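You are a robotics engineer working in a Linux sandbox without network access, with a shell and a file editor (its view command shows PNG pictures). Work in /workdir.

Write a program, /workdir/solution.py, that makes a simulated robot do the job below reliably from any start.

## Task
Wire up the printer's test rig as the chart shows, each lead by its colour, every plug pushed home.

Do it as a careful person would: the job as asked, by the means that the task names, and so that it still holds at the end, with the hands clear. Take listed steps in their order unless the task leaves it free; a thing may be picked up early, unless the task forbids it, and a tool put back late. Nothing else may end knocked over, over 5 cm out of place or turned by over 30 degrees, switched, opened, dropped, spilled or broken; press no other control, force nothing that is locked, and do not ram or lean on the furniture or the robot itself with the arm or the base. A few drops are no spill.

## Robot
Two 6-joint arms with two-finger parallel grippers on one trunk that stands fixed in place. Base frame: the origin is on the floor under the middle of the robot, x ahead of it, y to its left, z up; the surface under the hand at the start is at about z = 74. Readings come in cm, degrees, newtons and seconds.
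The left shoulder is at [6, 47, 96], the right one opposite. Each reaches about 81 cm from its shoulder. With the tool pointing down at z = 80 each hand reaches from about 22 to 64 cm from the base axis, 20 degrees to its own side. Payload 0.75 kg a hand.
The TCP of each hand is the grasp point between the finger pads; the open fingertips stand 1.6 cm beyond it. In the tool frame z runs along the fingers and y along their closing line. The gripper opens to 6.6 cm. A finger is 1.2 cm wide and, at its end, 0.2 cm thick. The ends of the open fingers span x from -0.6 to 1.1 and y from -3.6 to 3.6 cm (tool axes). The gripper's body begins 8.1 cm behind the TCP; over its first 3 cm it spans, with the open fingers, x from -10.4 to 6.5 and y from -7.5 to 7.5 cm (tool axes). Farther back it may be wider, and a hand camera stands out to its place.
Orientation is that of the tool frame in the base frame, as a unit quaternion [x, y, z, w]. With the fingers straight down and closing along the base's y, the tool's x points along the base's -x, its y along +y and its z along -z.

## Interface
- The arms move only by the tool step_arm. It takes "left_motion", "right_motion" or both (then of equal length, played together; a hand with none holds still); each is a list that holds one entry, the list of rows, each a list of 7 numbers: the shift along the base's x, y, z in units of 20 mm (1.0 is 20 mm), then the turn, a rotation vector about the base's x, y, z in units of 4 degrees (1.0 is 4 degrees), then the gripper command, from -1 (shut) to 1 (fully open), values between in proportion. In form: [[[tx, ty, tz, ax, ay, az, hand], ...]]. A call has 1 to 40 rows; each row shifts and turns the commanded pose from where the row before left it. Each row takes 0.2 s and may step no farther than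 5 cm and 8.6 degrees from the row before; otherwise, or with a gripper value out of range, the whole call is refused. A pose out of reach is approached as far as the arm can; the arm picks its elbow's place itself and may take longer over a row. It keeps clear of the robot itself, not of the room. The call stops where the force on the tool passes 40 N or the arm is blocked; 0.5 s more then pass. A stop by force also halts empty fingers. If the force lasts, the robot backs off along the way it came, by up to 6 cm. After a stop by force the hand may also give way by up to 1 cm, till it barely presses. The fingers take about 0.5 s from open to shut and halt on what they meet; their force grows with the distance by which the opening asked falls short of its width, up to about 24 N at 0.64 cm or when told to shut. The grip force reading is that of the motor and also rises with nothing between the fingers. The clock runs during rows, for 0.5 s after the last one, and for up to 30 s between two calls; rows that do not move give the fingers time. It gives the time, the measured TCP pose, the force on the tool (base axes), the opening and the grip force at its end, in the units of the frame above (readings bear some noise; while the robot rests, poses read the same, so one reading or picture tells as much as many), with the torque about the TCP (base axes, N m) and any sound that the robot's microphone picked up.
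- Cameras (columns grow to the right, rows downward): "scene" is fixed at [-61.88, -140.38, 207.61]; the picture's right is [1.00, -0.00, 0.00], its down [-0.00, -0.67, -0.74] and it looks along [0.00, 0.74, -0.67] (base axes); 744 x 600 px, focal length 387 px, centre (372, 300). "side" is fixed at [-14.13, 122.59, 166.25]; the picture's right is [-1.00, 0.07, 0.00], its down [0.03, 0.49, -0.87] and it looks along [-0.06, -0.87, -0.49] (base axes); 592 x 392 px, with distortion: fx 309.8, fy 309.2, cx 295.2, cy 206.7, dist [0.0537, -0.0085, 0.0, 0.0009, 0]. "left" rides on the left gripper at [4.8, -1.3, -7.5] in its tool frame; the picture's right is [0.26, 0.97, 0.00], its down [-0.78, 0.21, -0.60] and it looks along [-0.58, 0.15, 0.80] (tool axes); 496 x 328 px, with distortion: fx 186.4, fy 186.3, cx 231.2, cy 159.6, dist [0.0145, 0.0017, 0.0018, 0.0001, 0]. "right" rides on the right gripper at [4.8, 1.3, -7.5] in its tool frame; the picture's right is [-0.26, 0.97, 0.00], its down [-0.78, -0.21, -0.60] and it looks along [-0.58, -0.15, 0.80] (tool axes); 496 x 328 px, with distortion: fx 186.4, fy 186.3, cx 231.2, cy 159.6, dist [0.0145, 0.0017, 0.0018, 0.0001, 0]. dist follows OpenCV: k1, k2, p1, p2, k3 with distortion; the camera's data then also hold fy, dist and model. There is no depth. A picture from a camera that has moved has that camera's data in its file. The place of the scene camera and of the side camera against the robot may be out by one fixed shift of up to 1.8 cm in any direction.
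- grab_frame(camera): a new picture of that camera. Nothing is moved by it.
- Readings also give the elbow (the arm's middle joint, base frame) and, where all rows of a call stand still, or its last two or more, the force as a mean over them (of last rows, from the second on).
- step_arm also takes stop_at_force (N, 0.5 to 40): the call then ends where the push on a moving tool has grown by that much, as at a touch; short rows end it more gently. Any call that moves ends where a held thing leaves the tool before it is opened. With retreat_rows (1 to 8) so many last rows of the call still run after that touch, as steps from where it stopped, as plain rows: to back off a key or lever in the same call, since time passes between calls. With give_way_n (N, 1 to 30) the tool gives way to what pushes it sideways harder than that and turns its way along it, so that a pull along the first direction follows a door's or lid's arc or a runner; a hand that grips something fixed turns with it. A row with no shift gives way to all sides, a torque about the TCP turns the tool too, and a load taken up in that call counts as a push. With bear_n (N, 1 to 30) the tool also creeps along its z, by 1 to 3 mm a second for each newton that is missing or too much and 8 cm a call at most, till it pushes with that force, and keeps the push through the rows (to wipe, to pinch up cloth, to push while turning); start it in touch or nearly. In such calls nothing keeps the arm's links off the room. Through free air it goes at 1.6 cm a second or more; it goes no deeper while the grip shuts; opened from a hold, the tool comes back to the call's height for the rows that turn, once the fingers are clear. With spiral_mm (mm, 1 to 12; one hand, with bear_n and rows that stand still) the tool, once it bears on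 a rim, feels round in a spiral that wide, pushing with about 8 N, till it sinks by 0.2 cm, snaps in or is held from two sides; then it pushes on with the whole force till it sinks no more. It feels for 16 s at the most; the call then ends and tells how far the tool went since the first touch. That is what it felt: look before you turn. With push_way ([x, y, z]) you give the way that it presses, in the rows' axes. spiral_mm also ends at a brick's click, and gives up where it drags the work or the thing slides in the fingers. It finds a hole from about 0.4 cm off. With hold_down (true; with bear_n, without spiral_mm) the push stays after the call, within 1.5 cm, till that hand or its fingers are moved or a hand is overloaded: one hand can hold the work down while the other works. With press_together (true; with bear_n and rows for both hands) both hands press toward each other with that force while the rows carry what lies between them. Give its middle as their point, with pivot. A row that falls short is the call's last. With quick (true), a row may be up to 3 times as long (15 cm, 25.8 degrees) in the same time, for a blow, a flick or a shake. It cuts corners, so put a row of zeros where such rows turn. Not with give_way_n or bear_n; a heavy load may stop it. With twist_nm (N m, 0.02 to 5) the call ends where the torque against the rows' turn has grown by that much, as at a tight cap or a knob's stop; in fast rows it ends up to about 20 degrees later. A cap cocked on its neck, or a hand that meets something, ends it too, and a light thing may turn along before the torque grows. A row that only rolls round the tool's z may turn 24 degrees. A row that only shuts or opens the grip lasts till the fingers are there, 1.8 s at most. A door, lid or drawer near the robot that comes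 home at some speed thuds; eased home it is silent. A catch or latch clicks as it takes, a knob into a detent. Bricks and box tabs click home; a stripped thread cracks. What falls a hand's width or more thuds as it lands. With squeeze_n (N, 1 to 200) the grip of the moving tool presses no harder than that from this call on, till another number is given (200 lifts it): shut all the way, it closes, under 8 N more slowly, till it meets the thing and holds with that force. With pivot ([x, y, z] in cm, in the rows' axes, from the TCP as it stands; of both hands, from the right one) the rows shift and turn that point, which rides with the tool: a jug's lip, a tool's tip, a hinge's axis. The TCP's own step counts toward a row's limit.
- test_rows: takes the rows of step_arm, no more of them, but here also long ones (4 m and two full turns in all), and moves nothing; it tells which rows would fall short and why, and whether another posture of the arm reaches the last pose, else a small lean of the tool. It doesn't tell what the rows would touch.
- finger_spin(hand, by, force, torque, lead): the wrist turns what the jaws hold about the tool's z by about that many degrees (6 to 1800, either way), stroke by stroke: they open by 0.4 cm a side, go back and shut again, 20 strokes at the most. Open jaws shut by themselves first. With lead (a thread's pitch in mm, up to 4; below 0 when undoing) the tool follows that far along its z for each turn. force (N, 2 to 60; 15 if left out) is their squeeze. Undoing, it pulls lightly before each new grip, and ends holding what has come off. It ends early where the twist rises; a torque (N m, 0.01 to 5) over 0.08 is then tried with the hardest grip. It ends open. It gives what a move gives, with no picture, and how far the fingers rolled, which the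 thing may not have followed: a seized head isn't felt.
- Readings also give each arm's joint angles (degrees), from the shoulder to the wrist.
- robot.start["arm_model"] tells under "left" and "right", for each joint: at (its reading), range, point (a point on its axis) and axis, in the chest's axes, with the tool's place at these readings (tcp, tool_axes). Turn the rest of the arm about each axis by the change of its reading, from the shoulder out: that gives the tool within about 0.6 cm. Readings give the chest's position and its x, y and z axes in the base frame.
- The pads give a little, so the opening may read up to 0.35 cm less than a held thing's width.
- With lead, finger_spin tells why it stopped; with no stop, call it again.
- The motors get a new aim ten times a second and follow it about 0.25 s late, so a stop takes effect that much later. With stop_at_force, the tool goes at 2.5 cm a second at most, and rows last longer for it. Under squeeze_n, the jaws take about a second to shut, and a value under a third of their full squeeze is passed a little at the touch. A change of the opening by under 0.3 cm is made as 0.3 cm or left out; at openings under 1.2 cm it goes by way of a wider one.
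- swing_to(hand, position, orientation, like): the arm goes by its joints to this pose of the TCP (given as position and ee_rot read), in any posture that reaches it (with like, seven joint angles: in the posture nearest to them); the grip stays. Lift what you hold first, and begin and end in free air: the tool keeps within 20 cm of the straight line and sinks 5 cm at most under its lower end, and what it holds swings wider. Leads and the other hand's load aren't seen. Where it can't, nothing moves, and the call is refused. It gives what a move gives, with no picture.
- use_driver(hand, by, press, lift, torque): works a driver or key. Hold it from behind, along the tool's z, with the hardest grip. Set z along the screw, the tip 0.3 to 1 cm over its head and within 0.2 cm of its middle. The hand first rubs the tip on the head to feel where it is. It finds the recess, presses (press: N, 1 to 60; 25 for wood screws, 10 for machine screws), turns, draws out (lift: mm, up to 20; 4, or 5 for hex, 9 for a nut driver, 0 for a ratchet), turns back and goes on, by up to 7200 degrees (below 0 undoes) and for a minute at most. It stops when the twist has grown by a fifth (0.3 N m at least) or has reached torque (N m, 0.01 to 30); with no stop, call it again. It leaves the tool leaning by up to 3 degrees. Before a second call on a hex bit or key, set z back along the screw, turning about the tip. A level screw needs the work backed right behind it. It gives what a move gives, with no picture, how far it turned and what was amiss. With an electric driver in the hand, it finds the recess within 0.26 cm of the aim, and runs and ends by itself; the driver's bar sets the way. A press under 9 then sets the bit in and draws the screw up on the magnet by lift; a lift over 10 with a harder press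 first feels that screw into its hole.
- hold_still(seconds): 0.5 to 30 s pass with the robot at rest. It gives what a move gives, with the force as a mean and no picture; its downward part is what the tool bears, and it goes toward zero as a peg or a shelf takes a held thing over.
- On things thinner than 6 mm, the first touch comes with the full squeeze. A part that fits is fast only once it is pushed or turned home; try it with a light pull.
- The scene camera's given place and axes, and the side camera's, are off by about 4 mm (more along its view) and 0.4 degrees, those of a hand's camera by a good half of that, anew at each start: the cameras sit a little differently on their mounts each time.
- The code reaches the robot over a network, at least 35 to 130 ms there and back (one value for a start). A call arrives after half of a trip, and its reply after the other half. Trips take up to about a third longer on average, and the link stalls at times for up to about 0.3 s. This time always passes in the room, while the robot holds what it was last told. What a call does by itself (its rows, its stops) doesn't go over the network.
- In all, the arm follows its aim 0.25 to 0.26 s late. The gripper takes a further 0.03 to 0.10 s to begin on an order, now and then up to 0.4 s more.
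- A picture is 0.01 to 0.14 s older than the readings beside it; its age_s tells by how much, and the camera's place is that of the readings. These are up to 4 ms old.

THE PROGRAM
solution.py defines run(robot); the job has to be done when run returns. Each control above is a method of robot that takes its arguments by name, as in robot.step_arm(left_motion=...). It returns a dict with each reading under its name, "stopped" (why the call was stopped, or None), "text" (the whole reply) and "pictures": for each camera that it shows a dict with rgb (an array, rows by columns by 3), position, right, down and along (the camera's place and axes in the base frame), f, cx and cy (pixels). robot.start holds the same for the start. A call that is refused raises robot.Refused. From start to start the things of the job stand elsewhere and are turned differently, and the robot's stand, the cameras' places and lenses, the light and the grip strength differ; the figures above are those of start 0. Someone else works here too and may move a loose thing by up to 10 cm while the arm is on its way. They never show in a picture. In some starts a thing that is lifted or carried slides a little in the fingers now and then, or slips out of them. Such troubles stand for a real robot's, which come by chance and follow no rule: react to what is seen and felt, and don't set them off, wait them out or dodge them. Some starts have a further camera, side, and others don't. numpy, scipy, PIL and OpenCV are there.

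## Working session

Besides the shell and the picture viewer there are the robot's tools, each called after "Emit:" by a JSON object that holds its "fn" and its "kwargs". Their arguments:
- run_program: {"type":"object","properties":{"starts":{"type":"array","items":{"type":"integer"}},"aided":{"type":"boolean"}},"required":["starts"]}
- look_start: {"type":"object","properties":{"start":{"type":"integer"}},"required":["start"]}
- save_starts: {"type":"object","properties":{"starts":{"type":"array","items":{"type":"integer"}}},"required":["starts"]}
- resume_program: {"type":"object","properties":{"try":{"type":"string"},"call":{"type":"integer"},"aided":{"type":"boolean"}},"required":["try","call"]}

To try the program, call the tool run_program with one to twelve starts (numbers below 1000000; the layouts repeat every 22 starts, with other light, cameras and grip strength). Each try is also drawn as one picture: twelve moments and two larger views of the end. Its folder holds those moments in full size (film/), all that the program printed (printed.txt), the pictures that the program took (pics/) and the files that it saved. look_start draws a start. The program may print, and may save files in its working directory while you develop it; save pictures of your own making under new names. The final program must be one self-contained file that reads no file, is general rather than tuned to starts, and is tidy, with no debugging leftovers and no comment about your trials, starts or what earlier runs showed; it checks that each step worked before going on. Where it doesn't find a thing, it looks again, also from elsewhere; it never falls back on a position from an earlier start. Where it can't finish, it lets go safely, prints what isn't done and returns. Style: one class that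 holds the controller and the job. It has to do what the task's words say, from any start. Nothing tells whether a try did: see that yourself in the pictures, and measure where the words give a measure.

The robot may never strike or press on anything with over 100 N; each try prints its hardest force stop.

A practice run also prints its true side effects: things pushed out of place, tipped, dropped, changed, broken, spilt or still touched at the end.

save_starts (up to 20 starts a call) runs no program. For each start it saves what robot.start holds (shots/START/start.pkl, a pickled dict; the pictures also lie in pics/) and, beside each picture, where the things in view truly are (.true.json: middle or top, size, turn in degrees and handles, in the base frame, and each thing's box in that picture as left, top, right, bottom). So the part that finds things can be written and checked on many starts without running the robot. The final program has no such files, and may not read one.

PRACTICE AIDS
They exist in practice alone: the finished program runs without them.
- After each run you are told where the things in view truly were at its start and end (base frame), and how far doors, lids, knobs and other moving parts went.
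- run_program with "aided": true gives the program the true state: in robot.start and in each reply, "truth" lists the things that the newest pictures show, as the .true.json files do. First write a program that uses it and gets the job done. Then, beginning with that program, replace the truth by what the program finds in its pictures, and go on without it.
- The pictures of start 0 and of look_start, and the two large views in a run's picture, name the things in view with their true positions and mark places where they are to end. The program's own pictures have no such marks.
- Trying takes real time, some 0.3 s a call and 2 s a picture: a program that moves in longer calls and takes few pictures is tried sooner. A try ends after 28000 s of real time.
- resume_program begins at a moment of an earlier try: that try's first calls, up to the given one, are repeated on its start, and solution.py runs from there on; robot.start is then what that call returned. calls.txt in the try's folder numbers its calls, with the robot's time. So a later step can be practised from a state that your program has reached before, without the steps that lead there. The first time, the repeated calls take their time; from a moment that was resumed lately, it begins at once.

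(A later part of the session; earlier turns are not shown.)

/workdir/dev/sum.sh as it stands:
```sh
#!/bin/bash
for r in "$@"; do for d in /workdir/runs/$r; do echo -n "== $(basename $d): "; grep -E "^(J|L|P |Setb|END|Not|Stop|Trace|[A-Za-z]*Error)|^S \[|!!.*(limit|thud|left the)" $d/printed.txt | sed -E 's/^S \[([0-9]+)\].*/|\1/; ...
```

View /workdir/v/a.png

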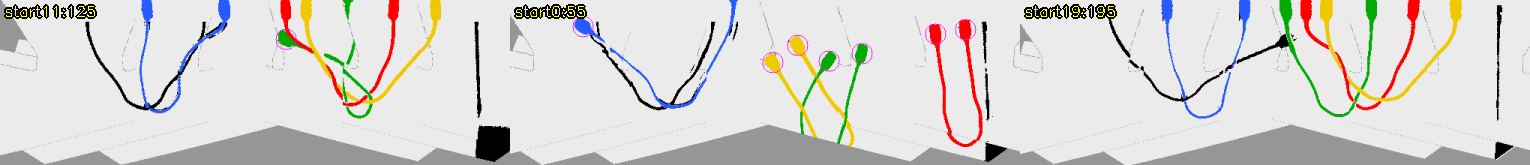

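Emit:
{"fn": "run_program", "kwargs": {"starts": [20,21,22,24,25,27,29,34,35,37,38,39], "aided": true}}

```text
start 20: the program ran to its end; ended at 773 s after 555 calls; force stops 0; side effects: none; picture: runs/016_start20/film.png
truly, at the start (base frame, cm): black lead middle [34.2, 13.1, 74.3]; black plug middle [45.6, 16.5, 74.6], turned -86.0 degrees; black plug middle [46.0, 11.5, 74.6], turned -86.0 degrees; blue lead middle [26.8, 29.9, 74.3]; blue plug middle [38.6, 28.6, 74.6], turned -108.0 degrees; blue plug middle [37.0, 23.9, 74.6], turned -108.0 degrees; green lead middle [39.3, -14.3, 74.3]; green plug middle [49.3, -13.9, 74.6], turned -75.0 degrees; green plug middle [50.6, -18.7, 74.6], turned -75.0 degrees; red lead middle [29.9, -24.1, 74.3]; red plug middle [39.7, -16.9, 74.6], turned -66.0 degrees; red plug middle [41.7, -21.5, 74.6], turned -66.0 degrees; yellow lead middle [33.0, -1.5, 74.3]; yellow plug middle [42.8, 5.5, 74.6], turned -67.0 degrees; yellow plug middle [44.8, 0.9, 74.6], turned -67.0 degrees; thumb nut middle [41.5, 47.0, 74.5], turned -90.0 degrees
truly, at the end (base frame, cm): black lead middle [41.7, 20.2, 75.8]; black plug middle [52.3, 30.0, 77.4], turned -90.0 degrees; black plug middle [52.3, 10.5, 77.4], turned -90.0 degrees; blue lead middle [41.0, 13.5, 75.8]; blue plug middle [52.2, 20.0, 77.4], turned -90.0 degrees; blue plug middle [52.3, 7.2, 77.4], turned -90.0 degrees; green lead middle [42.2, -4.4, 75.6]; green plug middle [52.2, 0.3, 77.4], turned -89.0 degrees; green plug middle [52.3, -14.0, 77.4], turned -90.0 degrees; red lead middle [41.5, -12.0, 75.7]; red plug middle [52.4, -3.1, 77.4], turned -90.0 degrees; red plug middle [52.5, -21.0, 77.4], turned -90.0 degrees; yellow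 lead middle [42.0, -17.2, 75.9]; yellow plug middle [52.4, -6.5, 77.4], turned -90.0 degrees; yellow plug middle [52.5, -28.0, 77.4], turned -90.0 degrees; thumb nut middle [41.5, 47.0, 74.5], turned -90.0 degrees

start 21: the program ran to its end; ended at 772 s after 587 calls; force stops 0; side effects: none; picture: runs/016_start21/film.png
truly, at the start (base frame, cm): black lead middle [32.2, 8.3, 74.3]; black plug middle [42.3, 14.7, 74.6], turned -70.0 degrees; black plug middle [44.0, 10.0, 74.6], turned -70.0 degrees; blue lead middle [35.6, 30.5, 74.3]; blue plug middle [47.3, 27.9, 74.6], turned -115.0 degrees; blue plug middle [45.2, 23.4, 74.6], turned -115.0 degrees; green lead middle [36.1, -11.1, 74.3]; green plug middle [47.8, -13.3, 74.6], turned -113.0 degrees; green plug middle [45.8, -17.9, 74.6], turned -113.0 degrees; red lead middle [38.4, -27.3, 74.3]; red plug middle [49.8, -23.5, 74.6], turned -84.0 degrees; red plug middle [50.4, -28.4, 74.6], turned -84.0 degrees; yellow lead middle [32.6, -0.1, 74.3]; yellow plug middle [44.4, 2.1, 74.6], turned -91.0 degrees; yellow plug middle [44.3, -2.9, 74.6], turned -91.0 degrees; thumb nut middle [41.5, 47.0, 74.5], turned -90.0 degrees
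truly, at the end (base frame, cm): black lead middle [41.8, 19.2, 75.8]; black plug middle [52.3, 30.0, 77.4], turned -90.0 degrees; blue lead middle [41.3, 15.0, 75.9]; blue plug middle [52.3, 20.0, 77.4], turned -90.0 degrees; blue plug middle [52.3, 7.1, 77.4], turned -90.0 degrees; green lead middle [41.7, -8.7, 75.8]; red lead middle [41.5, -12.0, 75.9]; red plug middle [52.4, -21.0, 77.4], turned -90.0 degrees; yellow lead middle [42.5, -15.3, 76.2]; yellow plug middle [52.5, -6.5, 77.4], turned -90.0 degrees; yellow plug middle [52.5, -28.0, 77.4], turned -90.0 degrees; star nut middle [45.5, -46.5, 74.6], turned -70.0 degrees; hot end fan middle [53.0, 48.5, 74.5], turned -105.0 degrees; star nut middle [45.5, -53.0, 74.6], turned -90.0 degrees; extruder cover middle [54.5, -50.0, 74.4], turned -84.0 degrees; fan shroud middle [55.0, 59.0, 75.5], turned -78.0 degrees

start 22: the program ran to its end; ended at 2739 s after 1990 calls; force stops 3, the hardest at 46 N; side effects: none; picture: runs/016_start22/film.png
truly, at the start (base frame, cm): black lead middle [37.4, 6.6, 74.3]; black plug middle [46.2, 14.7, 74.6], turned -59.0 degrees; black plug middle [48.7, 10.4, 74.6], turned -59.0 degrees; blue lead middle [38.7, 31.0, 74.3]; blue plug middle [49.7, 35.7, 74.6], turned -79.0 degrees; blue plug middle [50.6, 30.8, 74.6], turned -79.0 degrees; green lead middle [31.6, -5.3, 74.4]; green plug middle [42.9, -8.9, 74.6], turned -121.0 degrees; green plug middle [40.3, -13.4, 74.6], turned -121.0 degrees; red lead middle [36.8, -30.5, 74.3]; red plug middle [48.1, -26.2, 74.6], turned -81.0 degrees; red plug middle [48.8, -31.1, 74.6], turned -81.0 degrees; yellow lead middle [34.6, -7.1, 74.4]; yellow plug middle [43.2, 1.2, 74.6], turned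 -60.0 degrees; yellow plug middle [46.0, -3.0, 74.6], turned -58.0 degrees; thumb nut middle [41.5, 47.0, 74.5], turned -90.0 degrees
truly, at the end (base frame, cm): black lead middle [41.7, 20.2, 75.7]; black plug middle [52.3, 30.0, 77.4], turned -89.0 degrees; black plug middle [52.2, 10.5, 77.4], turned -90.0 degrees; blue lead middle [41.0, 13.3, 75.5]; blue plug middle [52.2, 20.0, 77.4], turned -90.0 degrees; blue plug middle [52.2, 7.2, 77.3], turned -92.0 degrees; green lead middle [40.2, -2.3, 75.2]; green plug middle [40.9, 16.3, 74.7], turned -5.0 degrees; green plug middle [52.2, -14.0, 77.4], turned -91.0 degrees; red lead middle [41.7, -11.5, 75.8]; red plug middle [52.3, -3.1, 77.4], turned -91.0 degrees; red plug middle [52.5, -21.0, 77.4], turned -90.0 degrees; yellow lead middle [40.2, 1.6, 76.2]; yellow plug middle [52.4, -6.5, 77.4], turned -91.0 degrees; yellow plug middle [43.2, 16.3, 74.9], turned -121.0 degrees; thumb nut middle [41.5, 47.0, 74.5], turned -90.0 degrees

start 24: the program ran to its end; ended at 742 s after 549 calls; force stops 0; side effects: none; picture: runs/016_start24/film.png
truly, at the start (base frame, cm): black lead middle [28.9, 22.6, 74.3]; black plug middle [40.8, 23.0, 74.6], turned -100.0 degrees; black plug middle [39.9, 18.1, 74.6], turned -100.0 degrees; blue lead middle [29.9, 32.5, 74.3]; blue plug middle [40.4, 38.0, 74.6], turned -75.0 degrees; blue plug middle [41.8, 33.2, 74.6], turned -75.0 degrees; green lead middle [27.2, -1.8, 74.3]; green plug middle [38.9, -2.3, 74.6], turned -104.0 degrees; green plug middle [37.8, -7.4, 74.6], turned -107.0 degrees; red lead middle [29.9, -11.4, 74.3]; red plug middle [41.4, -15.2, 74.6], turned -120.0 degrees; red plug middle [38.9, -19.5, 74.6],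 turned -120.0 degrees; yellow lead middle [29.3, 2.3, 74.4]; yellow plug middle [39.5, 8.6, 74.6], turned -71.0 degrees; yellow plug middle [41.3, 4.0, 74.6], turned -70.0 degrees; thumb nut middle [36.5, 52.0, 74.5], turned -90.0 degrees
truly, at the end (base frame, cm): black lead middle [36.8, 24.2, 75.8]; black plug middle [47.3, 35.0, 77.4], turned -89.0 degrees; black plug middle [47.3, 15.5, 77.4], turned -90.0 degrees; blue lead middle [36.3, 19.9, 75.8]; blue plug middle [47.2, 25.0, 77.4], turned -90.0 degrees; blue plug middle [47.2, 12.1, 77.4], turned -90.0 degrees; green lead middle [36.2, -2.3, 75.7]; green plug middle [47.2, 5.3, 77.4], turned -90.0 degrees; green plug middle [47.2, -9.0, 77.4], turned -90.0 degrees; red lead middle [36.5, -6.9, 75.8]; red plug middle [47.4, 1.9, 77.4], turned -90.0 degrees; red plug middle [47.5, -16.0, 77.4], turned -90.0 degrees; yellow lead middle [37.1, -12.1, 75.8]; yellow plug middle [47.5, -1.5, 77.4], turned -90.0 degrees; yellow plug middle [47.4, -23.0, 77.4], turned -90.0 degrees; star nut middle [40.5, -41.5, 74.6], turned -70.0 degrees

start 25: the program ran to its end; ended at 672 s after 488 calls; force stops 0; side effects: none; picture: runs/016_start25/film.png
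truly, at the start (base frame, cm): black lead middle [38.3, 22.7, 74.3]; black plug middle [50.2, 24.1, 74.6], turned -95.0 degrees; black plug middle [49.7, 19.1, 74.6], turned -96.0 degrees; blue lead middle [30.9, 30.8, 74.3]; blue plug middle [42.6, 32.7, 74.6], turned -93.0 degrees; blue plug middle [42.4, 27.7, 74.6], turned -93.0 degrees; green lead middle [28.8, 3.5, 74.3]; green plug middle [40.3, 6.5, 74.6], turned -88.0 degrees; green plug middle [40.5, 1.5, 74.6], turned -88.0 degrees; red lead middle [31.2, -23.8, 74.3]; red plug middle [40.9, -16.6, 74.6], turned -66.0 degrees; red plug middle [43.0, -21.2, 74.6], turned -66.0 degrees; yellow lead middle [35.6, 6.0, 74.5]; yellow plug middle [45.0, 13.3, 74.6], turned -65.0 degrees; yellow plug middle [47.1, 8.8, 74.6], turned -65.0 degrees
truly, at the end (base frame, cm): black lead middle [41.9, 24.2, 75.8]; black plug middle [52.3, 35.0, 77.4], turned -90.0 degrees; black plug middle [52.3, 15.5, 77.4], turned -90.0 degrees; blue lead middle [41.3, 19.9, 75.9]; blue plug middle [52.3, 25.0, 77.4], turned -90.0 degrees; blue plug middle [52.3, 12.1, 77.4], turned -90.0 degrees; green lead middle [44.2, -5.6, 76.2]; green plug middle [52.2, 5.3, 77.4], turned -90.0 degrees; green plug middle [52.3, -9.0, 77.4], turned -90.0 degrees; red lead middle [42.4, -9.6, 75.6]; red plug middle [52.4, 1.9, 77.4], turned -89.0 degrees; red plug middle [52.5, -16.0, 77.4], turned -90.0 degrees; yellow lead middle [43.1, -10.2, 76.3]; yellow plug middle [52.5, -1.5, 77.4], turned -90.0 degrees; yellow plug middle [52.5, -23.0, 77.4], turned -90.0 degrees; star nut middle [45.5, -41.5, 74.6], turned -70.0 degrees

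start 27: the program ran to its end; ended at 709 s after 527 calls; force stops 0; side effects: none; picture: runs/016_start27/film.png
truly, at the start (base frame, cm): black lead middle [35.3, 9.2, 74.3]; black plug middle [44.2, 17.1, 74.6], turned -61.0 degrees; black plug middle [46.7, 12.7, 74.6], turned -61.0 degrees; blue lead middle [36.0, 36.4, 74.3]; blue plug middle [46.9, 31.7, 74.6], turned -125.0 degrees; blue plug middle [44.0, 27.6, 74.6], turned -125.0 degrees; green lead middle [32.8, -7.8, 74.3]; green plug middle [44.4, -5.1, 74.6], turned -89.0 degrees; green plug middle [44.5, -10.1, 74.6], turned -89.0 degrees; red lead middle [35.8, -20.4, 74.3]; red plug middle [47.7, -22.2, 74.6], turned -111.0 degrees; red plug middle [46.0, -26.9, 74.6], turned -111.0 degrees; yellow lead middle [34.4, 0.2, 74.3]; yellow plug middle [45.2, 5.5, 74.6], turned -76.0 degrees; yellow plug middle [46.4, 0.7, 74.6], turned -76.0 degrees; thumb nut middle [41.5, 47.0, 74.5], turned -90.0 degrees
truly, at the end (base frame, cm): black lead middle [41.8, 19.2, 75.8]; black plug middle [52.3, 30.0, 77.4], turned -89.0 degrees; black plug middle [52.3, 10.5, 77.4], turned -90.0 degrees; blue lead middle [41.3, 15.0, 75.8]; blue plug middle [52.3, 20.0, 77.4], turned -90.0 degrees; blue plug middle [52.3, 7.1, 77.4], turned -90.0 degrees; green lead middle [41.2, -7.0, 75.6]; green plug middle [52.3, 0.3, 77.4], turned -90.0 degrees; green plug middle [52.3, -14.0, 77.4], turned -90.0 degrees; red lead middle [42.0, -13.2, 75.8]; red plug middle [52.4, -3.1, 77.4], turned -89.0 degrees; red plug middle [52.5, -21.0, 77.4], turned -90.0 degrees; yellow lead middle [42.0, -16.6, 75.9]; yellow plug middle [52.4, -6.5, 77.4], turned -90.0 degrees; yellow plug middle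 [52.5, -28.0, 77.4], turned -90.0 degrees; thumb nut middle [41.5, 47.0, 74.5], turned -90.0 degrees

start 29: the program ran to its end; ended at 887 s after 675 calls; force stops 0; side effects: none; picture: runs/016_start29/film.png
truly, at the start (base frame, cm): black lead middle [38.1, 16.3, 74.4]; black plug middle [48.0, 22.8, 74.6], turned -68.0 degrees; black plug middle [50.0, 18.2, 74.6], turned -68.0 degrees; blue lead middle [33.5, 45.6, 74.3]; blue plug middle [45.3, 44.6, 74.6], turned -107.0 degrees; blue plug middle [43.8, 39.8, 74.6], turned -107.0 degrees; green lead middle [28.2, -4.6, 74.3]; green plug middle [37.9, 2.2, 74.6], turned -67.0 degrees; green plug middle [39.9, -2.4, 74.6], turned -67.0 degrees; red lead middle [37.9, -17.6, 74.3]; red plug middle [49.0, -13.0, 74.6], turned -79.0 degrees; red plug middle [50.0, -17.9, 74.6], turned -79.0 degrees; yellow lead middle [35.3, 12.0, 74.3]; yellow plug middle [47.3, 13.1, 74.6], turned -96.0 degrees; yellow plug middle [46.7, 8.1, 74.6], turned -96.0 degrees; star nut middle [45.5, -36.5, 74.6], turned -70.0 degrees
truly, at the end (base frame, cm): black lead middle [41.7, 30.2, 75.7]; black plug middle [52.2, 40.0, 77.4], turned -89.0 degrees; black plug middle [52.3, 20.5, 77.4], turned -90.0 degrees; blue lead middle [41.0, 23.5, 75.8]; blue plug middle [52.2, 30.1, 77.4], turned -90.0 degrees; blue plug middle [52.2, 17.2, 77.4], turned -90.0 degrees; green lead middle [41.2, 3.5, 75.7]; green plug middle [52.2, 10.3, 77.4], turned -90.0 degrees; green plug middle [52.3, -4.0, 77.4], turned -90.0 degrees; red lead middle [41.5, -2.1, 75.8]; red plug middle [52.4, 6.9, 77.4], turned -90.0 degrees; red plug middle [52.5, -11.0, 77.4], turned -90.0 degrees; yellow lead middle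 [42.1, -7.0, 76.0]; yellow plug middle [52.5, 3.5, 77.4], turned -90.0 degrees; yellow plug middle [52.4, -18.0, 77.4], turned -90.0 degrees; star nut middle [45.5, -36.5, 74.6], turned -70.0 degrees

start 34: the program ran to its end; ended at 788 s after 596 calls; force stops 0; side effects: none; picture: runs/016_start34/film.png
truly, at the start (base frame, cm): black lead middle [34.0, -4.0, 74.3]; black plug middle [40.9, 6.0, 74.6], turned -45.0 degrees; black plug middle [44.0, 2.0, 74.6], turned -49.0 degrees; blue lead middle [32.0, 15.7, 74.3]; blue plug middle [43.3, 19.3, 74.6], turned -84.0 degrees; blue plug middle [43.8, 14.3, 74.6], turned -84.0 degrees; green lead middle [29.8, -19.1, 74.3]; green plug middle [41.8, -18.4, 74.6], turned -98.0 degrees; green plug middle [40.8, -23.2, 74.6], turned -99.0 degrees; red lead middle [29.1, -24.8, 74.4]; red plug middle [40.5, -27.8, 74.6], turned -117.0 degrees; red plug middle [38.8, -32.3, 74.6], turned -117.0 degrees; yellow lead middle [30.5, -0.4, 74.4]; yellow plug middle [41.9, -3.5, 74.6], turned -114.0 degrees; yellow plug middle [40.5, -7.2, 74.6], turned -116.0 degrees; wiring chart middle [70.5, -8.0, 87.3], turned -83.0 degrees
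truly, at the end (base frame, cm): black lead middle [38.6, 12.0, 76.4]; black plug middle [47.3, 25.0, 77.4], turned -89.0 degrees; black plug middle [47.3, 5.5, 77.4], turned -90.0 degrees; blue lead middle [36.1, 8.6, 75.6]; blue plug middle [47.3, 15.0, 77.4], turned -90.0 degrees; blue plug middle [47.3, 2.1, 77.4], turned -90.0 degrees; green lead middle [36.4, -13.1, 75.8]; green plug middle [47.2, -4.7, 77.4], turned -90.0 degrees; green plug middle [47.3, -19.0, 77.4], turned -90.0 degrees; red lead middle [36.6, -16.1, 75.8]; red plug middle [47.5, -8.1, 77.4], turned -90.0 degrees; red plug middle [47.5, -26.0, 77.4], turned -90.0 degrees; yellow lead middle [37.1, -21.6, 75.9]; yellow plug middle [47.4, -11.5, 77.4], turned -90.0 degrees; yellow plug middle [47.4, -33.0, 77.4], turned -93.0 degrees; thumb nut middle [36.5, 42.0, 74.5], turned -90.0 degrees

start 35: the program ran to its end; ended at 769 s after 564 calls; force stops 0; side effects: none; picture: runs/016_start35/film.png
truly, at the start (base frame, cm): black lead middle [27.1, 7.8, 74.4]; black plug middle [38.0, 13.4, 74.6], turned -74.0 degrees; black plug middle [38.7, 8.3, 74.6], turned -72.0 degrees; blue lead middle [36.5, 32.6, 74.3]; blue plug middle [48.4, 33.1, 74.6], turned -100.0 degrees; blue plug middle [47.6, 28.1, 74.6], turned -100.0 degrees; green lead middle [32.3, 0.0, 74.5]; green plug middle [43.2, -5.2, 74.6], turned -129.0 degrees; green plug middle [39.8, -9.0, 74.6], turned -126.0 degrees; red lead middle [34.7, -22.5, 74.3]; red plug middle [46.5, -25.0, 74.6], turned -114.0 degrees; red plug middle [44.5, -29.6, 74.6], turned -114.0 degrees; yellow lead middle [35.9, 0.2, 74.4]; yellow plug middle [46.2, 6.4, 74.6], turned -72.0 degrees; yellow plug middle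 [47.9, 1.8, 74.6], turned -70.0 degrees; star nut middle [45.5, -46.5, 74.6], turned -70.0 degrees
truly, at the end (base frame, cm): black lead middle [42.9, 15.2, 76.3]; black plug middle [52.2, 30.0, 77.4], turned -89.0 degrees; black plug middle [50.1, 0.4, 75.9], turned -100.0 degrees; blue lead middle [41.1, 13.8, 75.6]; blue plug middle [52.2, 20.0, 77.4], turned -90.0 degrees; blue plug middle [52.2, 7.1, 77.4], turned -90.0 degrees; green lead middle [41.8, -5.1, 75.8]; green plug middle [52.2, 0.3, 77.4], turned -91.0 degrees; green plug middle [52.3, -14.0, 77.4], turned -90.0 degrees; red lead middle [41.7, -13.0, 75.8]; red plug middle [52.5, -3.1, 77.4], turned -90.0 degrees; red plug middle [52.5, -21.0, 77.4], turned -90.0 degrees; yellow lead middle [43.3, -16.7, 76.0]; yellow plug middle [52.5, -6.5, 77.4], turned -90.0 degrees; yellow plug middle [52.5, -28.0, 77.4], turned -90.0 degrees; thumb nut middle [41.5, 47.0, 74.5], turned -90.0 degrees

start 37: the program ran to its end; ended at 1148 s after 812 calls; force stops 0; side effects: none; picture: runs/016_start37/film.png
truly, at the start (base frame, cm): black lead middle [32.6, 22.3, 74.4]; black plug middle [43.9, 26.2, 74.6], turned -81.0 degrees; black plug middle [44.5, 21.2, 74.6], turned -84.0 degrees; blue lead middle [34.1, 29.5, 74.3]; blue plug middle [44.0, 36.1, 74.6], turned -68.0 degrees; blue plug middle [45.8, 31.4, 74.6], turned -68.0 degrees; green lead middle [33.3, 2.5, 74.3]; green plug middle [44.9, -0.3, 74.6], turned -116.0 degrees; green plug middle [42.7, -4.8, 74.6], turned -116.0 degrees; red lead middle [38.1, -11.8, 74.3]; red plug middle [50.1, -12.5, 74.6], turned -105.0 degrees; red plug middle [48.8, -17.3, 74.6], turned -105.0 degrees; yellow lead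 middle [31.6, 16.5, 74.4]; yellow plug middle [44.0, 13.3, 74.6], turned -111.0 degrees; yellow plug middle [40.3, 9.4, 74.6], turned -110.0 degrees; thumb nut middle [41.5, 52.0, 74.5], turned -90.0 degrees
truly, at the end (base frame, cm): black lead middle [44.4, 17.4, 76.7]; black plug middle [52.2, 34.8, 77.4], turned -83.0 degrees; black plug middle [43.3, -1.0, 75.7], turned 108.0 degrees; blue lead middle [41.0, 18.6, 75.7]; blue plug middle [52.3, 25.0, 77.4], turned -90.0 degrees; blue plug middle [52.3, 12.1, 77.4], turned -90.0 degrees; green lead middle [41.5, -0.8, 76.0]; green plug middle [52.3, 5.3, 77.4], turned -90.0 degrees; green plug middle [52.1, -8.9, 77.4], turned -93.0 degrees; red lead middle [41.5, -6.7, 75.7]; red plug middle [52.4, 1.9, 77.4], turned -90.0 degrees; red plug middle [52.4, -16.0, 77.4], turned -93.0 degrees; yellow lead middle [44.8, -7.9, 76.8]; yellow plug middle [52.5, -1.5, 77.4], turned -90.0 degrees; yellow plug middle [52.5, -23.0, 77.4], turned -90.0 degrees; star nut middle [45.5, -41.5, 74.6], turned -70.0 degrees

start 38: the program ran to its end; ended at 1267 s after 896 calls; force stops 0; side effects: none; picture: runs/016_start38/film.png
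truly, at the start (base frame, cm): black lead middle [29.5, 4.9, 74.4]; black plug middle [41.4, 6.4, 74.6], turned -93.0 degrees; black plug middle [40.8, 1.6, 74.6], turned -96.0 degrees; blue lead middle [39.4, 24.6, 74.3]; blue plug middle [50.8, 27.8, 74.6], turned -86.0 degrees; blue plug middle [51.1, 22.8, 74.6], turned -87.0 degrees; green lead middle [31.3, -13.2, 74.3]; green plug middle [40.3, -5.4, 74.6], turned -61.0 degrees; green plug middle [42.7, -9.8, 74.6], turned -61.0 degrees; red lead middle [29.4, -21.6, 74.3]; red plug middle [40.1, -16.1, 74.6], turned -75.0 degrees; red plug middle [41.4, -20.9, 74.6], turned -75.0 degrees; yellow lead middle [36.4, 1.8, 74.3]; yellow plug middle [48.5, 1.2, 74.6], turned -105.0 degrees; yellow plug middle [47.0, -3.6, 74.6], turned -103.0 degrees; star nut middle [45.5, -46.5, 74.6], turned -70.0 degrees
truly, at the end (base frame, cm): black lead middle [42.3, 19.5, 76.3]; black plug middle [52.3, 30.0, 77.4], turned -90.0 degrees; black plug middle [52.3, 10.5, 77.4], turned -90.0 degrees; blue lead middle [41.0, 13.6, 75.7]; blue plug middle [52.2, 20.0, 77.4], turned -90.0 degrees; blue plug middle [52.3, 7.1, 77.4], turned -90.0 degrees; green lead middle [41.1, -6.9, 75.7]; green plug middle [52.2, 0.3, 77.4], turned -89.0 degrees; green plug middle [52.2, -14.0, 77.4], turned -90.0 degrees; red lead middle [41.5, -12.1, 75.7]; red plug middle [52.4, -3.1, 77.4], turned -90.0 degrees; red plug middle [52.4, -21.0, 77.4], turned -90.0 degrees; yellow lead middle [43.6, -13.7, 76.5]; yellow plug middle [52.3, -6.4, 77.4], turned -94.0 degrees; yellow plug middle [52.4, -27.9, 77.4], turned -93.0 degrees; thumb nut middle [41.5, 47.0, 74.5], turned -90.0 degrees

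start 39: the program ran to its end; ended at 594 s after 453 calls; force stops 0; side effects: none; picture: runs/016_start39/film.png
truly, at the start (base frame, cm): black lead middle [32.8, 8.2, 74.3]; black plug middle [42.0, 15.8, 74.6], turned -63.0 degrees; black plug middle [44.3, 11.4, 74.6], turned -63.0 degrees; blue lead middle [39.0, 19.9, 74.3]; blue plug middle [50.6, 20.1, 74.6], turned -94.0 degrees; blue plug middle [50.2, 15.1, 74.6], turned -94.0 degrees; green lead middle [31.2, -7.2, 74.3]; green plug middle [43.1, -6.4, 74.6], turned -98.0 degrees; green plug middle [42.4, -11.3, 74.6], turned -98.0 degrees; red lead middle [37.7, -21.3, 74.3]; red plug middle [49.7, -22.9, 74.6], turned -109.0 degrees; red plug middle [48.0, -27.6, 74.6], turned -110.0 degrees; yellow lead middle [37.2, 0.9, 74.3]; yellow plug middle [47.8, 6.7, 74.6], turned -73.0 degrees; yellow plug middle [49.2, 1.9, 74.6], turned -73.0 degrees; thumb nut middle [41.5, 47.0, 74.5], turned -90.0 degrees
truly, at the end (base frame, cm): black lead middle [41.7, 20.0, 75.9]; black plug middle [52.3, 30.0, 77.4], turned -90.0 degrees; black plug middle [52.3, 10.5, 77.4], turned -89.0 degrees; blue lead middle [41.2, 14.6, 75.7]; blue plug middle [52.3, 20.0, 77.4], turned -90.0 degrees; blue plug middle [52.3, 7.1, 77.4], turned -90.0 degrees; green lead middle [41.2, -6.9, 75.6]; green plug middle [52.2, 0.3, 77.4], turned -90.0 degrees; green plug middle [52.2, -14.0, 77.4], turned -90.0 degrees; red lead middle [42.0, -13.2, 75.9]; red plug middle [52.5, -3.1, 77.4], turned -90.0 degrees; red plug middle [52.5, -21.0, 77.4], turned -90.0 degrees; yellow lead middle [42.1, -16.7, 75.9]; yellow plug middle [52.5, -6.5, 77.4], turned -90.0 degrees; yellow plug middle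 [52.5, -28.0, 77.4], turned -90.0 degrees; thumb nut middle [41.5, 47.0, 74.5], turned -90.0 degrees
```

```bash
cd /workdir && dev/sum.sh '016_*'
```

```text
== 016_start20: |9 red(-14,-19,23)>HEAT r20 IN13 |19 gre(-3,-21,12)>EMOTOR aside r25 lay(-6,-31,-20) |27 red(-10,-24,-50)>HEATER r25 IN17 |37 gre(-3,-16,30)>E r40 skew-0.3 miss9 miss9 miss9 miss9 IN17 |57 yel(-9,-1,17)>FAN aside r25 h0.50 drag(-6,2,17) |65 gre(-8,-16,-36)>EMOTOR r25 IN13 |75 bla(-8,9,5)>POWER l25 IN13 |85 bla(-6,16,22)>24VSUPPLY l25 IN17 |95 yel(-7,2,21)>FAN r25 IN17 |105 yel(-13,-1,81)>FANPORT r20 IN17 |115 blu(-16,22,-20)>X l15 len2 h0.22 w0.22 drag(-17,19,-21) |123 blu(-17,19,-21)>X l15 len2 h0.53 w0.22 drag(-17,13,-28) |131 blu(-17,13,-28)>X l15 IN17 |141 blu(-14,26,59)>XMOTOR l15 IN13 |151 END seated 10 failures {} t 772.7 
== 016_start21: |9 red(-4,-26,5)>HEAT r20 IN13 |19 yel(-9,-5,-2)>FAN aside r20 lay(-6,-11,-14) |27 red(-4,-28,-49)>HEATER r25 ✗ fingers came down on something. |35 red(-4,-28,-49)>HEATER r25 IN13 |45 yel(-6,-11,-2)>FAN r20 IN17 |55 yel(-10,-3,64)>FANPORT r25 IN13 |65 gre(-6,-15,-22)>E r30 IN13 |75 gre(-2,-23,-27)>EMOTOR r25 len4 h2.27 w0.26 drag(-6,-18,-15) |83 gre(-3,-20,-20)>EMOTOR r25 len2 h0.15 w0.23 drag(-6,-19,-14) |91 gre(-4,-21,-20)>EMOTOR r20 len4 h0.24 w0.3 drag(-6,-17,-5) |99 gre(-4,-20,-17)>EMOTOR r40 IN17 |113 bla(-9,8,20)>POWER l25 IN13 |123 blu(-6,26,-24)>XMOTOR aside l15 lay(-6,32,-3) |131 bla(-8,16,36)>24VSUPPLY l25 ✗ fingers missed the black plug. |139 bla(-7,16,32)>24VSUPPLY l20 IN17 |149 blu(-8,22,-24)>X l20 IN13 |159 blu(-5,32,53)>XMOTOR l15 IN17 |171 END seated 10 failures {'HEATER': 1, '24 V SUPPLY': 1} t 772.0 
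== 016_start22: |9 gre(-13,-15,-31)>EMOTOR r25 IN13 |19 yel(-10,-2,48)>FANPORT aside r25 lay(-6,3,36) |27 yel(-6,-4,50)>FAN aside r25 h0.09 lay(-6,-12,21) |35 yel(-12,-3,43)>FANPORT aside r25 lay(-12,-0,38) |43 gre(-6,-8,32)>E r25 len2 h0.28 w0.25 drag(-6,-5,31) |51 gre(-6,-5,38)>E r40 skew-0.3 IN13 |61 yel(-2,-3,-20)>FAN aside r25 len8 h0.73 w0.15 drag(-6,1,-1) ✗ a lead is caught. |69 red(-6,-28,8)>HEAT r25 IN13 |79 red(-6,-29,-53)>HEATER r25 IN13 |89 bla(-5,8,30)>POWER l25 IN13 |99 blu(-3,29,10)>X aside l25 lay(-6,21,-13) |107 bla(-6,14,19)>24VSUPPLY l25 IN13 UNSEATED {'E'} |117 gre(-2,-2,3)>E r40 skew-0.3 h1.69 IN17(silent) |125 yel(-2,-3,-16)>FAN r30 len8 h1.45 w0.2 drag(-6,1,1) ✗ a lead is caught. |133 yel(-3,-4,-7)>FAN r25 len7 h1.76 w0.18 drag(-6,1,8) STOP46 STOP46 UNSEATED {'E'} |141 gre(-5,3,39)>E r40 IN13 |151 blu(-7,21,-16)>X l20 IN13 |161 yel(-8,5,31)>FANPORT aside r40 lay(-17,5,42) |169 blu(-4,31,57)>XMOTOR l25 len10 w0.24 drag(-6,25,35) |177 blu(-5,27,42)>XMOTOR l25 len6 h0.40 w0.27 drag(-6,24,30) |185 blu(-6,24,33)>XMOTOR l20 IN17 |195 yel(-2,-3,-3)>FAN r30 len7 h1.67 w0.14 drag(-6,0,13) ✗ a lead is caught. |203 yel(-2,-5,-12)>FAN r25 len8 h1.98 w0.15 drag(-6,-0,4) UNSEATED {'E'} |211 gre(-6,1,30)>E r20 h0.18 drag(-10,3,33) |219 gre(-9,3,51)>E r40 IN13 |229 yel(-2,-2,-177)>FAN ✗ yellow plug cannot be got at. |235 yel(-2,-2,-176)>FAN ✗ yellow plug cannot be got at. |241 yel(-2,-2,-177)>FAN ✗ yellow plug cannot be got at. |247 yel(-2,-2,-174)>FAN ✗ yellow plug cannot be got at. |253 yel(-2,-2,-4)>FAN r15 len8 h1.97 w0.14 drag(-6,2,15) ✗ a lead is caught. |261 yel(-2,-4,-6)>FAN r25 len8 h1.88 w0.15 drag(-8,2,11) UNSEATED {'E'} |269 gre(-7,3,36)>E l-10 h0.17 drag(-11,3,36) |277 gre(-10,3,57)>E l30 skew-0.3 IN9 |289 yel(-2,-2,-3)>FAN r20 len7 h2.02 w0.14 drag(-6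,1,15) STOP40 STOP40 UNSEATED {'E'} |297 gre(-6,3,45)>E r40 skew-0.3 ✗ fingers came down on something. |305 gre(-6,3,48)>E r40 skew-0.3 IN13 |315 yel(-2,-3,-4)>FAN r25 len8 h1.48 w0.14 drag(-8,2,9) UNSEATED {'E'} |323 gre(-8,4,45)>E l30 IN13 |333 yel(-2,-3,-6)>FAN r30 len8 h1.44 w0.13 drag(-8,2,9) UNSEATED {'E'} |341 gre(-7,3,39)>E l30 h0.17 ✗ fingers came down on something. |349 gre(-7,3,46)>E l-10 lay(-12,3,46) |357 gre(-12,3,69)>E r40 IN13 |367 lost 1 yel(-16,7,62)>FANPORT r25 IN17 |377 lost 1 |395 yel(-2,-1,-19)>FAN ✗ yellow plug cannot be got at. |402 lost 1 |420 yel(-2,-1,-17)>FAN l35 len2 skew-0.3 h3.56 ✗ fingers missed the yellow plug. UNSEATED {'E'} |428 gre(-2,-2,2)>E l35 h1.12 ✗ fingers came down on something. |436 gre(-2,-2,0)>E l35 h1.04 ✗ fingers came down on something. |444 gre(-2,-2,0)>E l35 h0.86 STOP40 IN17(silent) |452 yel(-3,-3,-3)>FAN r25 len6 h1.19 w0.18 drag(-6,-12,-25) ✗ a lead is caught. |460 yel(-3,-4,6)>FAN r30 len7 h1.83 w0.29 drag(-6,0,20) ✗ a lead is caught. UNSEATED {'E'} |468 gre(-2,-2,16)>E r35 len4 h0.49 w0.31 drag(-6,2,30) ✗ a lead is caught. |476 gre(-6,2,52)>E r15 len4 h0.34 w0.32 drag(-10,2,46) |484 gre(-11,3,63)>E r40 h0.32 ✗ fingers came down on something. |492 gre(-10,4,67)>E r40 h0.34 ✗ fingers came down on something. |500 gre(-10,4,71)>E l30 skew-0.3 h0.29 ✗ fingers came down on something. |508 gre(-10,4,73)>E r40 skew-0.3 h0.38 ✗ fingers came down on something. |516 gre(-10,4,72)>E r40 h0.37 ✗ fingers came down on something. |524 gre(-10,4,74)>E r40 h0.29 ✗ fingers came down on something. |532 gre(-10,5,74)>E r25 len3 h0.58 w0.34 drag(-14,5,46) |540 gre(-16,6,92)>E r40 h0.34 ✗ fingers came down on something. |548 gre(-16,6,96)>E r20 h0.35 ✗ fingers came down on something. |556 gre(-16,6,97)>E r20 h0.34 ✗ fingers came down on something.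 |564 gre(-16,6,97)>E l15 h0.26 ✗ fingers came down on something. |572 gre(-16,5,99)>E l-10 h0.28 lay(-10,4,46) |580 gre(-9,3,68)>E r30 h0.31 lay(-16,3,46) |588 gre(-14,5,86)>E l-10 h0.21 lay(-16,11,46) |596 gre(-14,10,74)>E l20 len4 h1.60 w0.29 drag(-16,4,46) |604 gre(-18,7,93)>E r15 len5 h1.03 w0.34 drag(-11,7,46) |612 gre(-12,8,73)>E l40 h0.61 ✗ fingers came down on something. |620 yel(-10,7,49)>FAN r20 len5 h0.40 w0.32 drag(-16,10,46) |628 yel(-16,9,71)>FAN l25 len6 h0.58 w0.31 drag(-12,10,46) |636 yel(-13,9,66)>FAN r35 len7 h0.67 w0.32 drag(-10,10,37) |644 yel(-10,10,56)>FAN l20 len7 h0.78 w0.28 drag(-16,11,46) |652 yel(-16,10,71)>FAN l15 len7 h0.58 w0.29 drag(-11,11,45) |660 yel(-12,11,53)>FAN r15 len8 h0.89 w0.29 drag(-11,8,35) |668 yel(-11,8,45)>FAN l30 len5 h0.61 w0.32 drag(-8,3,23) |676 yel(-10,6,52)>FAN r25 len5 h0.41 w0.31 drag(-6,4,32) |684 yel(-8,6,49)>FAN r35 len6 h0.26 w0.31 drag(-8,14,46) |692 yel(-8,11,45)>FAN l3 len3 h0.32 w0.29 drag(-14,14,46) |700 yel(-13,13,71)>FAN l30 len4 h0.66 w0.29 drag(-10,15,43) |708 Not done: the green lead is not plugged into E. Not done: the yellow lead is not plugged into FAN. END seated 8 failures {'FAN': 14, 'E': 16} t 2738.8 
== 016_start24: |9 gre(-11,-14,-18)>EMOTOR r25 IN13 |19 yel(-7,-3,33)>FAN aside r25 lay(-6,-12,-1) |27 gre(-8,-5,31)>E l25 IN13 |37 red(-7,-22,-30)>HEAT r25 miss25 IN17(silent) UNSEATED {'HEAT'} |49 red(-2,-5,1)>HEAT l25 h0.31 IN13 |57 red(-9,-26,-55)>HEATER r25 IN13 |67 yel(-6,-12,-2)>FAN r25 IN13 |77 yel(-7,-6,50)>FANPORT r25 len4 h0.60 w0.22 drag(-6,-9,30) |85 yel(-6,-9,36)>FANPORT r25 IN13 |95 bla(-9,11,-10)>POWER l25 IN13 |107 blu(-7,26,15)>X aside l25 lay(-6,23,4) |115 bla(-6,17,21)>24VSUPPLY l20 ✗ fingers came down on something. |123 bla(-6,17,24)>24VSUPPLY l15 IN13 |133 blu(-6,23,6)>X l25 IN13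 |143 blu(-8,31,51)>XMOTOR l25 IN13 |153 END seated 10 failures {'24 V SUPPLY': 1} t 741.6 
== 016_start25: |9 gre(-13,-6,2)>EMOTOR r25 IN13 |19 gre(-12,1,46)>E l25 IN13 |29 red(-13,-24,25)>HEAT r20 lay(-17,-3,46) |37 red(-17,-3,50)>HEAT l25 IN13 |47 red(-10,-27,-59)>HEATER r25 IN13 |57 yel(-6,1,35)>FAN l-10 lay(-11,1,36) |65 yel(-11,2,46)>FAN r30 IN13 |75 yel(-9,3,79)>FANPORT r40 IN13 |85 bla(-4,12,-7)>POWER l25 IN13 |95 blu(-11,26,-3)>XMOTOR aside l15 lay(-11,32,13) |103 bla(-3,17,2)>24VSUPPLY l20 IN17 |113 blu(-11,21,-7)>X l15 IN13 |125 blu(-10,32,62)>XMOTOR l35 IN13 |135 END seated 10 failures {} t 671.7 
== 016_start27: |9 gre(-9,-12,-1)>EMOTOR r25 IN13 |19 yel(-7,-2,13)>FAN aside r25 lay(-6,-10,-13) |27 gre(-7,-6,35)>E r35 IN13 |37 red(-6,-24,-20)>HEAT r25 IN13 |47 red(-7,-28,-51)>HEATER r25 IN17 |57 yel(-7,-11,-20)>FAN r25 IN13 |67 yel(-10,-1,68)>FANPORT r25 IN13 |77 bla(-7,10,28)>POWER l25 ✗ fingers missed the black plug. |85 bla(-6,10,26)>POWER l15 IN13 |95 blu(-9,26,-35)>X aside l15 lay(-6,21,-30) |103 blu(-6,30,-20)>XMOTOR aside l20 lay(-6,33,-8) |111 bla(-8,16,35)>24VSUPPLY l25 ✗ fingers came down on something. |119 bla(-8,16,37)>24VSUPPLY l20 ✗ fingers missed the black plug. |127 bla(-8,16,39)>24VSUPPLY l20 IN13 |137 blu(-7,22,-24)>X l15 IN13 |147 blu(-5,32,56)>XMOTOR l20 IN13 |157 END seated 10 failures {'POWER': 1, '24 V SUPPLY': 2} t 708.9 
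== 016_start29: |9 bla(-5,11,21)>24VSUPPLY l20 IN13 |19 blu(-10,28,-16)>X aside l15 lay(-6,22,-22) |27 bla(-2,5,-18)>POWER l20 IN13 |37 gre(-14,-15,23)>EMOTOR r25 IN13 |47 yel(-8,-2,-36)>FAN aside l25 lay(-16,-19,-46) |55 gre(-14,-6,63)>E l25 IN13 |65 red(-5,-25,9)>HEAT r30 lay(-8,-4,46) |73 red(-3,-29,-30)>HEATER r40 IN13 |83 red(-8,-4,48)>HEAT l25 h0.06 IN17 |93 yel(-14,-6,-62)>FAN l20 len3 h0.34 w0.25 drag(-11,-3,-36) |101 yel(-12,-4,-56)>FAN l20 len3 h0.92 w0.23 drag(-11,0,-32) |109 yel(-11,-0,-37)>FAN l20 lay(-16,-21,-46) |117 yel(-3,8,-21)>FANPORT l25 len6 w0.15 drag(-6,4,-27) UNSEATED {'POWER'} |125 bla(-5,6,-3)>POWER l25 IN17 |135 yel(-2,6,-30)>FANPORT l20 len6 w0.1 drag(-6,3,-39) UNSEATED {'POWER'} |143 yel(-7,7,1)>FANPORT l25 IN13 |153 yel(-16,-19,-67)>FAN r25 h0.14 IN17 |163 bla(-12,-6,-50)>POWER l25 IN13 |175 blu(-3,21,6)>X l20 IN13 |185 blu(-8,32,46)>XMOTOR l15 IN13 |195 END seated 10 failures {} t 886.9 
== 016_start34: |9 bla(-7,9,44)>24VSUPPLY l25 IN13 |19 bla(-3,3,-31)>POWER l15 IN13 |29 red(-8,-25,-27)>HEAT r25 IN17 |39 gre(-7,-20,-14)>EMOTOR aside r25 lay(-14,-32,-44) |47 red(-9,-29,-59)>HEATER r25 IN13 |57 gre(-7,-15,-10)>E r25 IN13 |67 yel(-10,-2,-42)>FAN aside r20 lay(-8,-11,-41) |75 gre(-14,-31,-83)>EMOTOR r25 IN13 |85 yel(-8,-11,-47)>FAN r20 IN21 |95 yel(-2,7,51)>FANPORT r25 len2 h1.80 ✗ fingers missed the yellow plug. |103 yel(-3,7,68)>FANPORT r15 len2 h1.71 ✗ fingers missed the yellow plug. |111 yel(-4,7,68)>FANPORT r25 len5 h0.63 w0.47 drag(-12,-10,-46) ✗ a lead is caught. UNSEATED {'POWER'} |119 bla(-2,8,2)>POWER l25 miss25 IN13 |129 blu(-5,17,7)>X l25 IN13 |139 blu(-5,22,28)>XMOTOR l35 IN13 |149 yel(-9,4,64)>FANPORT r15 len5 h0.37 w0.12 drag(-12,5,46) ✗ a lead is caught. |157 yel(-12,3,67)>FANPORT r20 IN13 |167 END seated 10 failures {'FAN PORT':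 4} t 787.7 
== 016_start35: |9 gre(-14,-11,-37)>EMOTOR r25 IN17 |19 yel(-4,1,55)>FAN aside r30 lay(-10,1,46) |27 gre(-2,-7,-9)>E r40 IN13 |41 lost 1 red(-7,-27,-24)>HEAT r25 IN13 |51 lost 1 red(-9,-28,-63)>HEATER r25 IN17 |61 lost 1 blu(-6,26,-10)>X l20 IN13 |71 lost 1 yel(-7,4,69)>FANPORT aside r30 h0.14 ✗ fingers came down on something. |79 lost 1 yel(-7,4,70)>FANPORT aside r20 lay(-16,2,46) |87 blu(-5,29,53)>XMOTOR l25 IN13 |97 yel(-16,4,92)>FAN r25 len7 h0.31 w0.29 drag(-12,11,46) |105 yel(-14,12,89)>FAN r35 len10 h0.19 w0.24 drag(-8,11,46) |113 lost 1 yel(-12,10,75)>FAN r25 len5 h0.08 w0.29 drag(-8,4,35) |121 yel(-9,5,67)>FAN r25 len6 h0.46 w0.17 drag(-6,2,41) |129 yel(-7,2,47)>FAN r25 IN17 |139 yel(-11,-0,73)>FANPORT r25 h0.14 IN13 |149 bla(-18,7,87)>24VSUPPLY l25 IN17 |159 lost 1 |177 lost 1 Not done: the black lead is not plugged into POWER. END seated 9 failures {'FAN PORT': 1} t 768.5 
== 016_start37: |9 gre(-9,-7,-26)>E l25 IN13 |19 red(-4,-19,-14)>HEAT aside r25 lay(-16,-1,46) |27 gre(-10,-12,-38)>EMOTOR r25 IN13 |37 red(-5,-24,-16)>HEATER r25 IN17 |47 red(-14,-5,61)>HEAT r25 len2 h0.26 w0.13 drag(-11,-7,38) |55 red(-11,-7,42)>HEAT l25 skew-0.3 ✗ a pose is out of the left hand's reach. |63 red(-11,-6,47)>HEAT l35 skew-0.3 ✗ a pose is out of the left hand's reach. |71 red(-11,-6,44)>HEAT l35 skew-0.3 ✗ a pose is out of the left hand's reach. |79 red(-10,-6,46)>HEAT l35 skew-0.3 ✗ a pose is out of the left hand's reach. |87 red(-10,-5,47)>HEAT l30 skew-0.3 IN13 |97 yel(-13,3,-23)>FAN l25 lay(-14,-15,-44) |105 yel(-5,6,6)>FANPORT l25 lay(-6,-11,-33) |113 yel(-7,-11,-41)>FANPORT r25 IN13 |123 yel(-14,-18,-53)>FAN r25 len3 h0.51 w0.19 drag(-10,-18,-32) |131 yel(-9,-18,-38)>FAN r20 IN17 |141 blu(-8,24,20)>X l25 IN13 |151 blu(-9,28,57)>XMOTOR l25 IN13 |161 bla(-17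,3,79)>24VSUPPLY l25 IN13 |171 bla(-14,-7,-163)>POWER l-10 h0.60 w1.6 drag(-14,-4,-46) ✗ a pose is out of the left hand's reach. UNSEATED {'E', 'FAN PORT', 'FAN'} |179 yel(-2,-8,-2)>FANPORT r30 h0.24 ✗ fingers came down on something. |187 yel(-2,-8,-2)>FANPORT r30 h0.28 miss25 IN13 |199 lost 1 yel(-13,-17,-17)>FAN r25 IN17 |209 gre(-3,4,43)>E l30 len2 h0.95 w0.13 drag(-6,1,35) |217 lost 1 gre(-5,-2,33)>E l15 IN13 |227 lost 1 |245 bla(-9,-6,-85)>POWER l20 len7 h1.27 ✗ fingers missed the black plug. |253 lost 1 |271 lost 1 Not done: the black lead is not plugged into POWER. END seated 9 failures {'HEAT': 4, 'POWER': 2, 'FAN PORT': 1} t 1147.6 
== 016_start38: |9 gre(-11,-12,29)>EMOTOR r25 IN13 |19 yel(-5,-1,-15)>FANPORT aside r30 skew0.3 ✗ a pose is out of the right hand's reach. |27 yel(-5,-1,-13)>FANPORT aside r35 skew0.3 lay(-12,9,27) |35 yel(-8,-5,-12)>FAN aside r25 lay(-8,1,6) |43 gre(-12,-6,48)>E r25 lay(-6,-8,24) |51 gre(-6,-8,25)>E r40 IN13 |61 red(-14,-18,16)>HEAT r25 IN13 |73 red(-11,-23,-52)>HEATER r25 IN13 |83 bla(-12,4,-3)>24VSUPPLY aside l25 lay(-6,6,1) |91 yel(-7,2,11)>FAN r30 miss9 IN17 |103 yel(-12,4,80)>FANPORT r25 IN17 |113 blu(-2,21,4)>X l25 IN13 |123 blu(-3,25,34)>XMOTOR l25 IN13 |133 bla(-11,1,43)>24VSUPPLY r25 len4 w0.3 drag(-8,3,32) |141 bla(-10,2,52)>24VSUPPLY l15 IN13 |153 bla(-8,-1,-70)>POWER l-10 h0.22 w1.07 drag(-10,2,46) |161 bla(-8,1,-96)>POWER l15 skew-0.3 ✗ fingers came down on something. |169 bla(-7,1,-119)>POWER l-10 skew0.3 ✗ fingers came down on something. |177 bla(-8,1,55)>POWER r25 skew-0.3 w1.11 ROLL ✗ black plug lies on its side. lay(-16,4,46) ✗ a lead is caught. |185 bla(-9,0,35)>POWER r40 h0.22 w1.11 drag(-12,4,46) ✗ a lead is caught. UNSEATED {'FAN PORT'} |193 yel(-2,-8,-3)>FANPORT r20 h0.38 IN17(silent) |201 bla(-9,-0,71)>POWER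 r30 h0.09 w1.11 ROLL ✗ black plug lies on its side. lay(-17,5,46) ✗ a lead is caught. |209 bla(-9,-0,70)>POWER r20 h0.18 w1.11 ROLL ✗ black plug lies on its side. lay(-16,4,46) ✗ a lead is caught. |217 bla(-9,-0,-101)>POWER l40 h0.46 w1.11 drag(-17,-6,-46) ✗ a lead is caught. |225 bla(-15,4,42)>POWER l25 w1.78 drag(-11,2,23) |233 bla(-11,3,39)>POWER l30 w1.78 drag(-8,1,22) |241 bla(-8,2,43)>POWER l20 skew-0.3 IN13 |251 bla(-1,28,2)>24VSUPPLY l25 miss25 IN17 |271 END seated 10 failures {'FAN PORT': 1, 'POWER': 10} t 1266.6 
== 016_start39: |9 gre(-11,-13,-8)>EMOTOR r25 IN17 |19 yel(-4,-0,16)>FAN aside r25 lay(-6,-11,-17) |27 gre(-7,-6,35)>E r30 IN13 |37 red(-4,-25,-20)>HEAT r25 IN13 |47 red(-6,-29,-49)>HEATER r25 IN13 |57 yel(-8,-12,-37)>FAN r25 IN13 |67 yel(-9,-1,72)>FANPORT r25 IN13 |77 blu(-3,13,-4)>X l25 IN13 |87 blu(-3,18,18)>XMOTOR l25 IN13 |97 bla(-12,13,25)>24VSUPPLY l25 IN17 |107 bla(-2,7,-26)>POWER l25 len2 h0.42 w0.11 drag(-6,12,-13) |115 bla(-2,8,-25)>POWER l25 IN13 |125 END seated 10 failures {} t 594.0 
```

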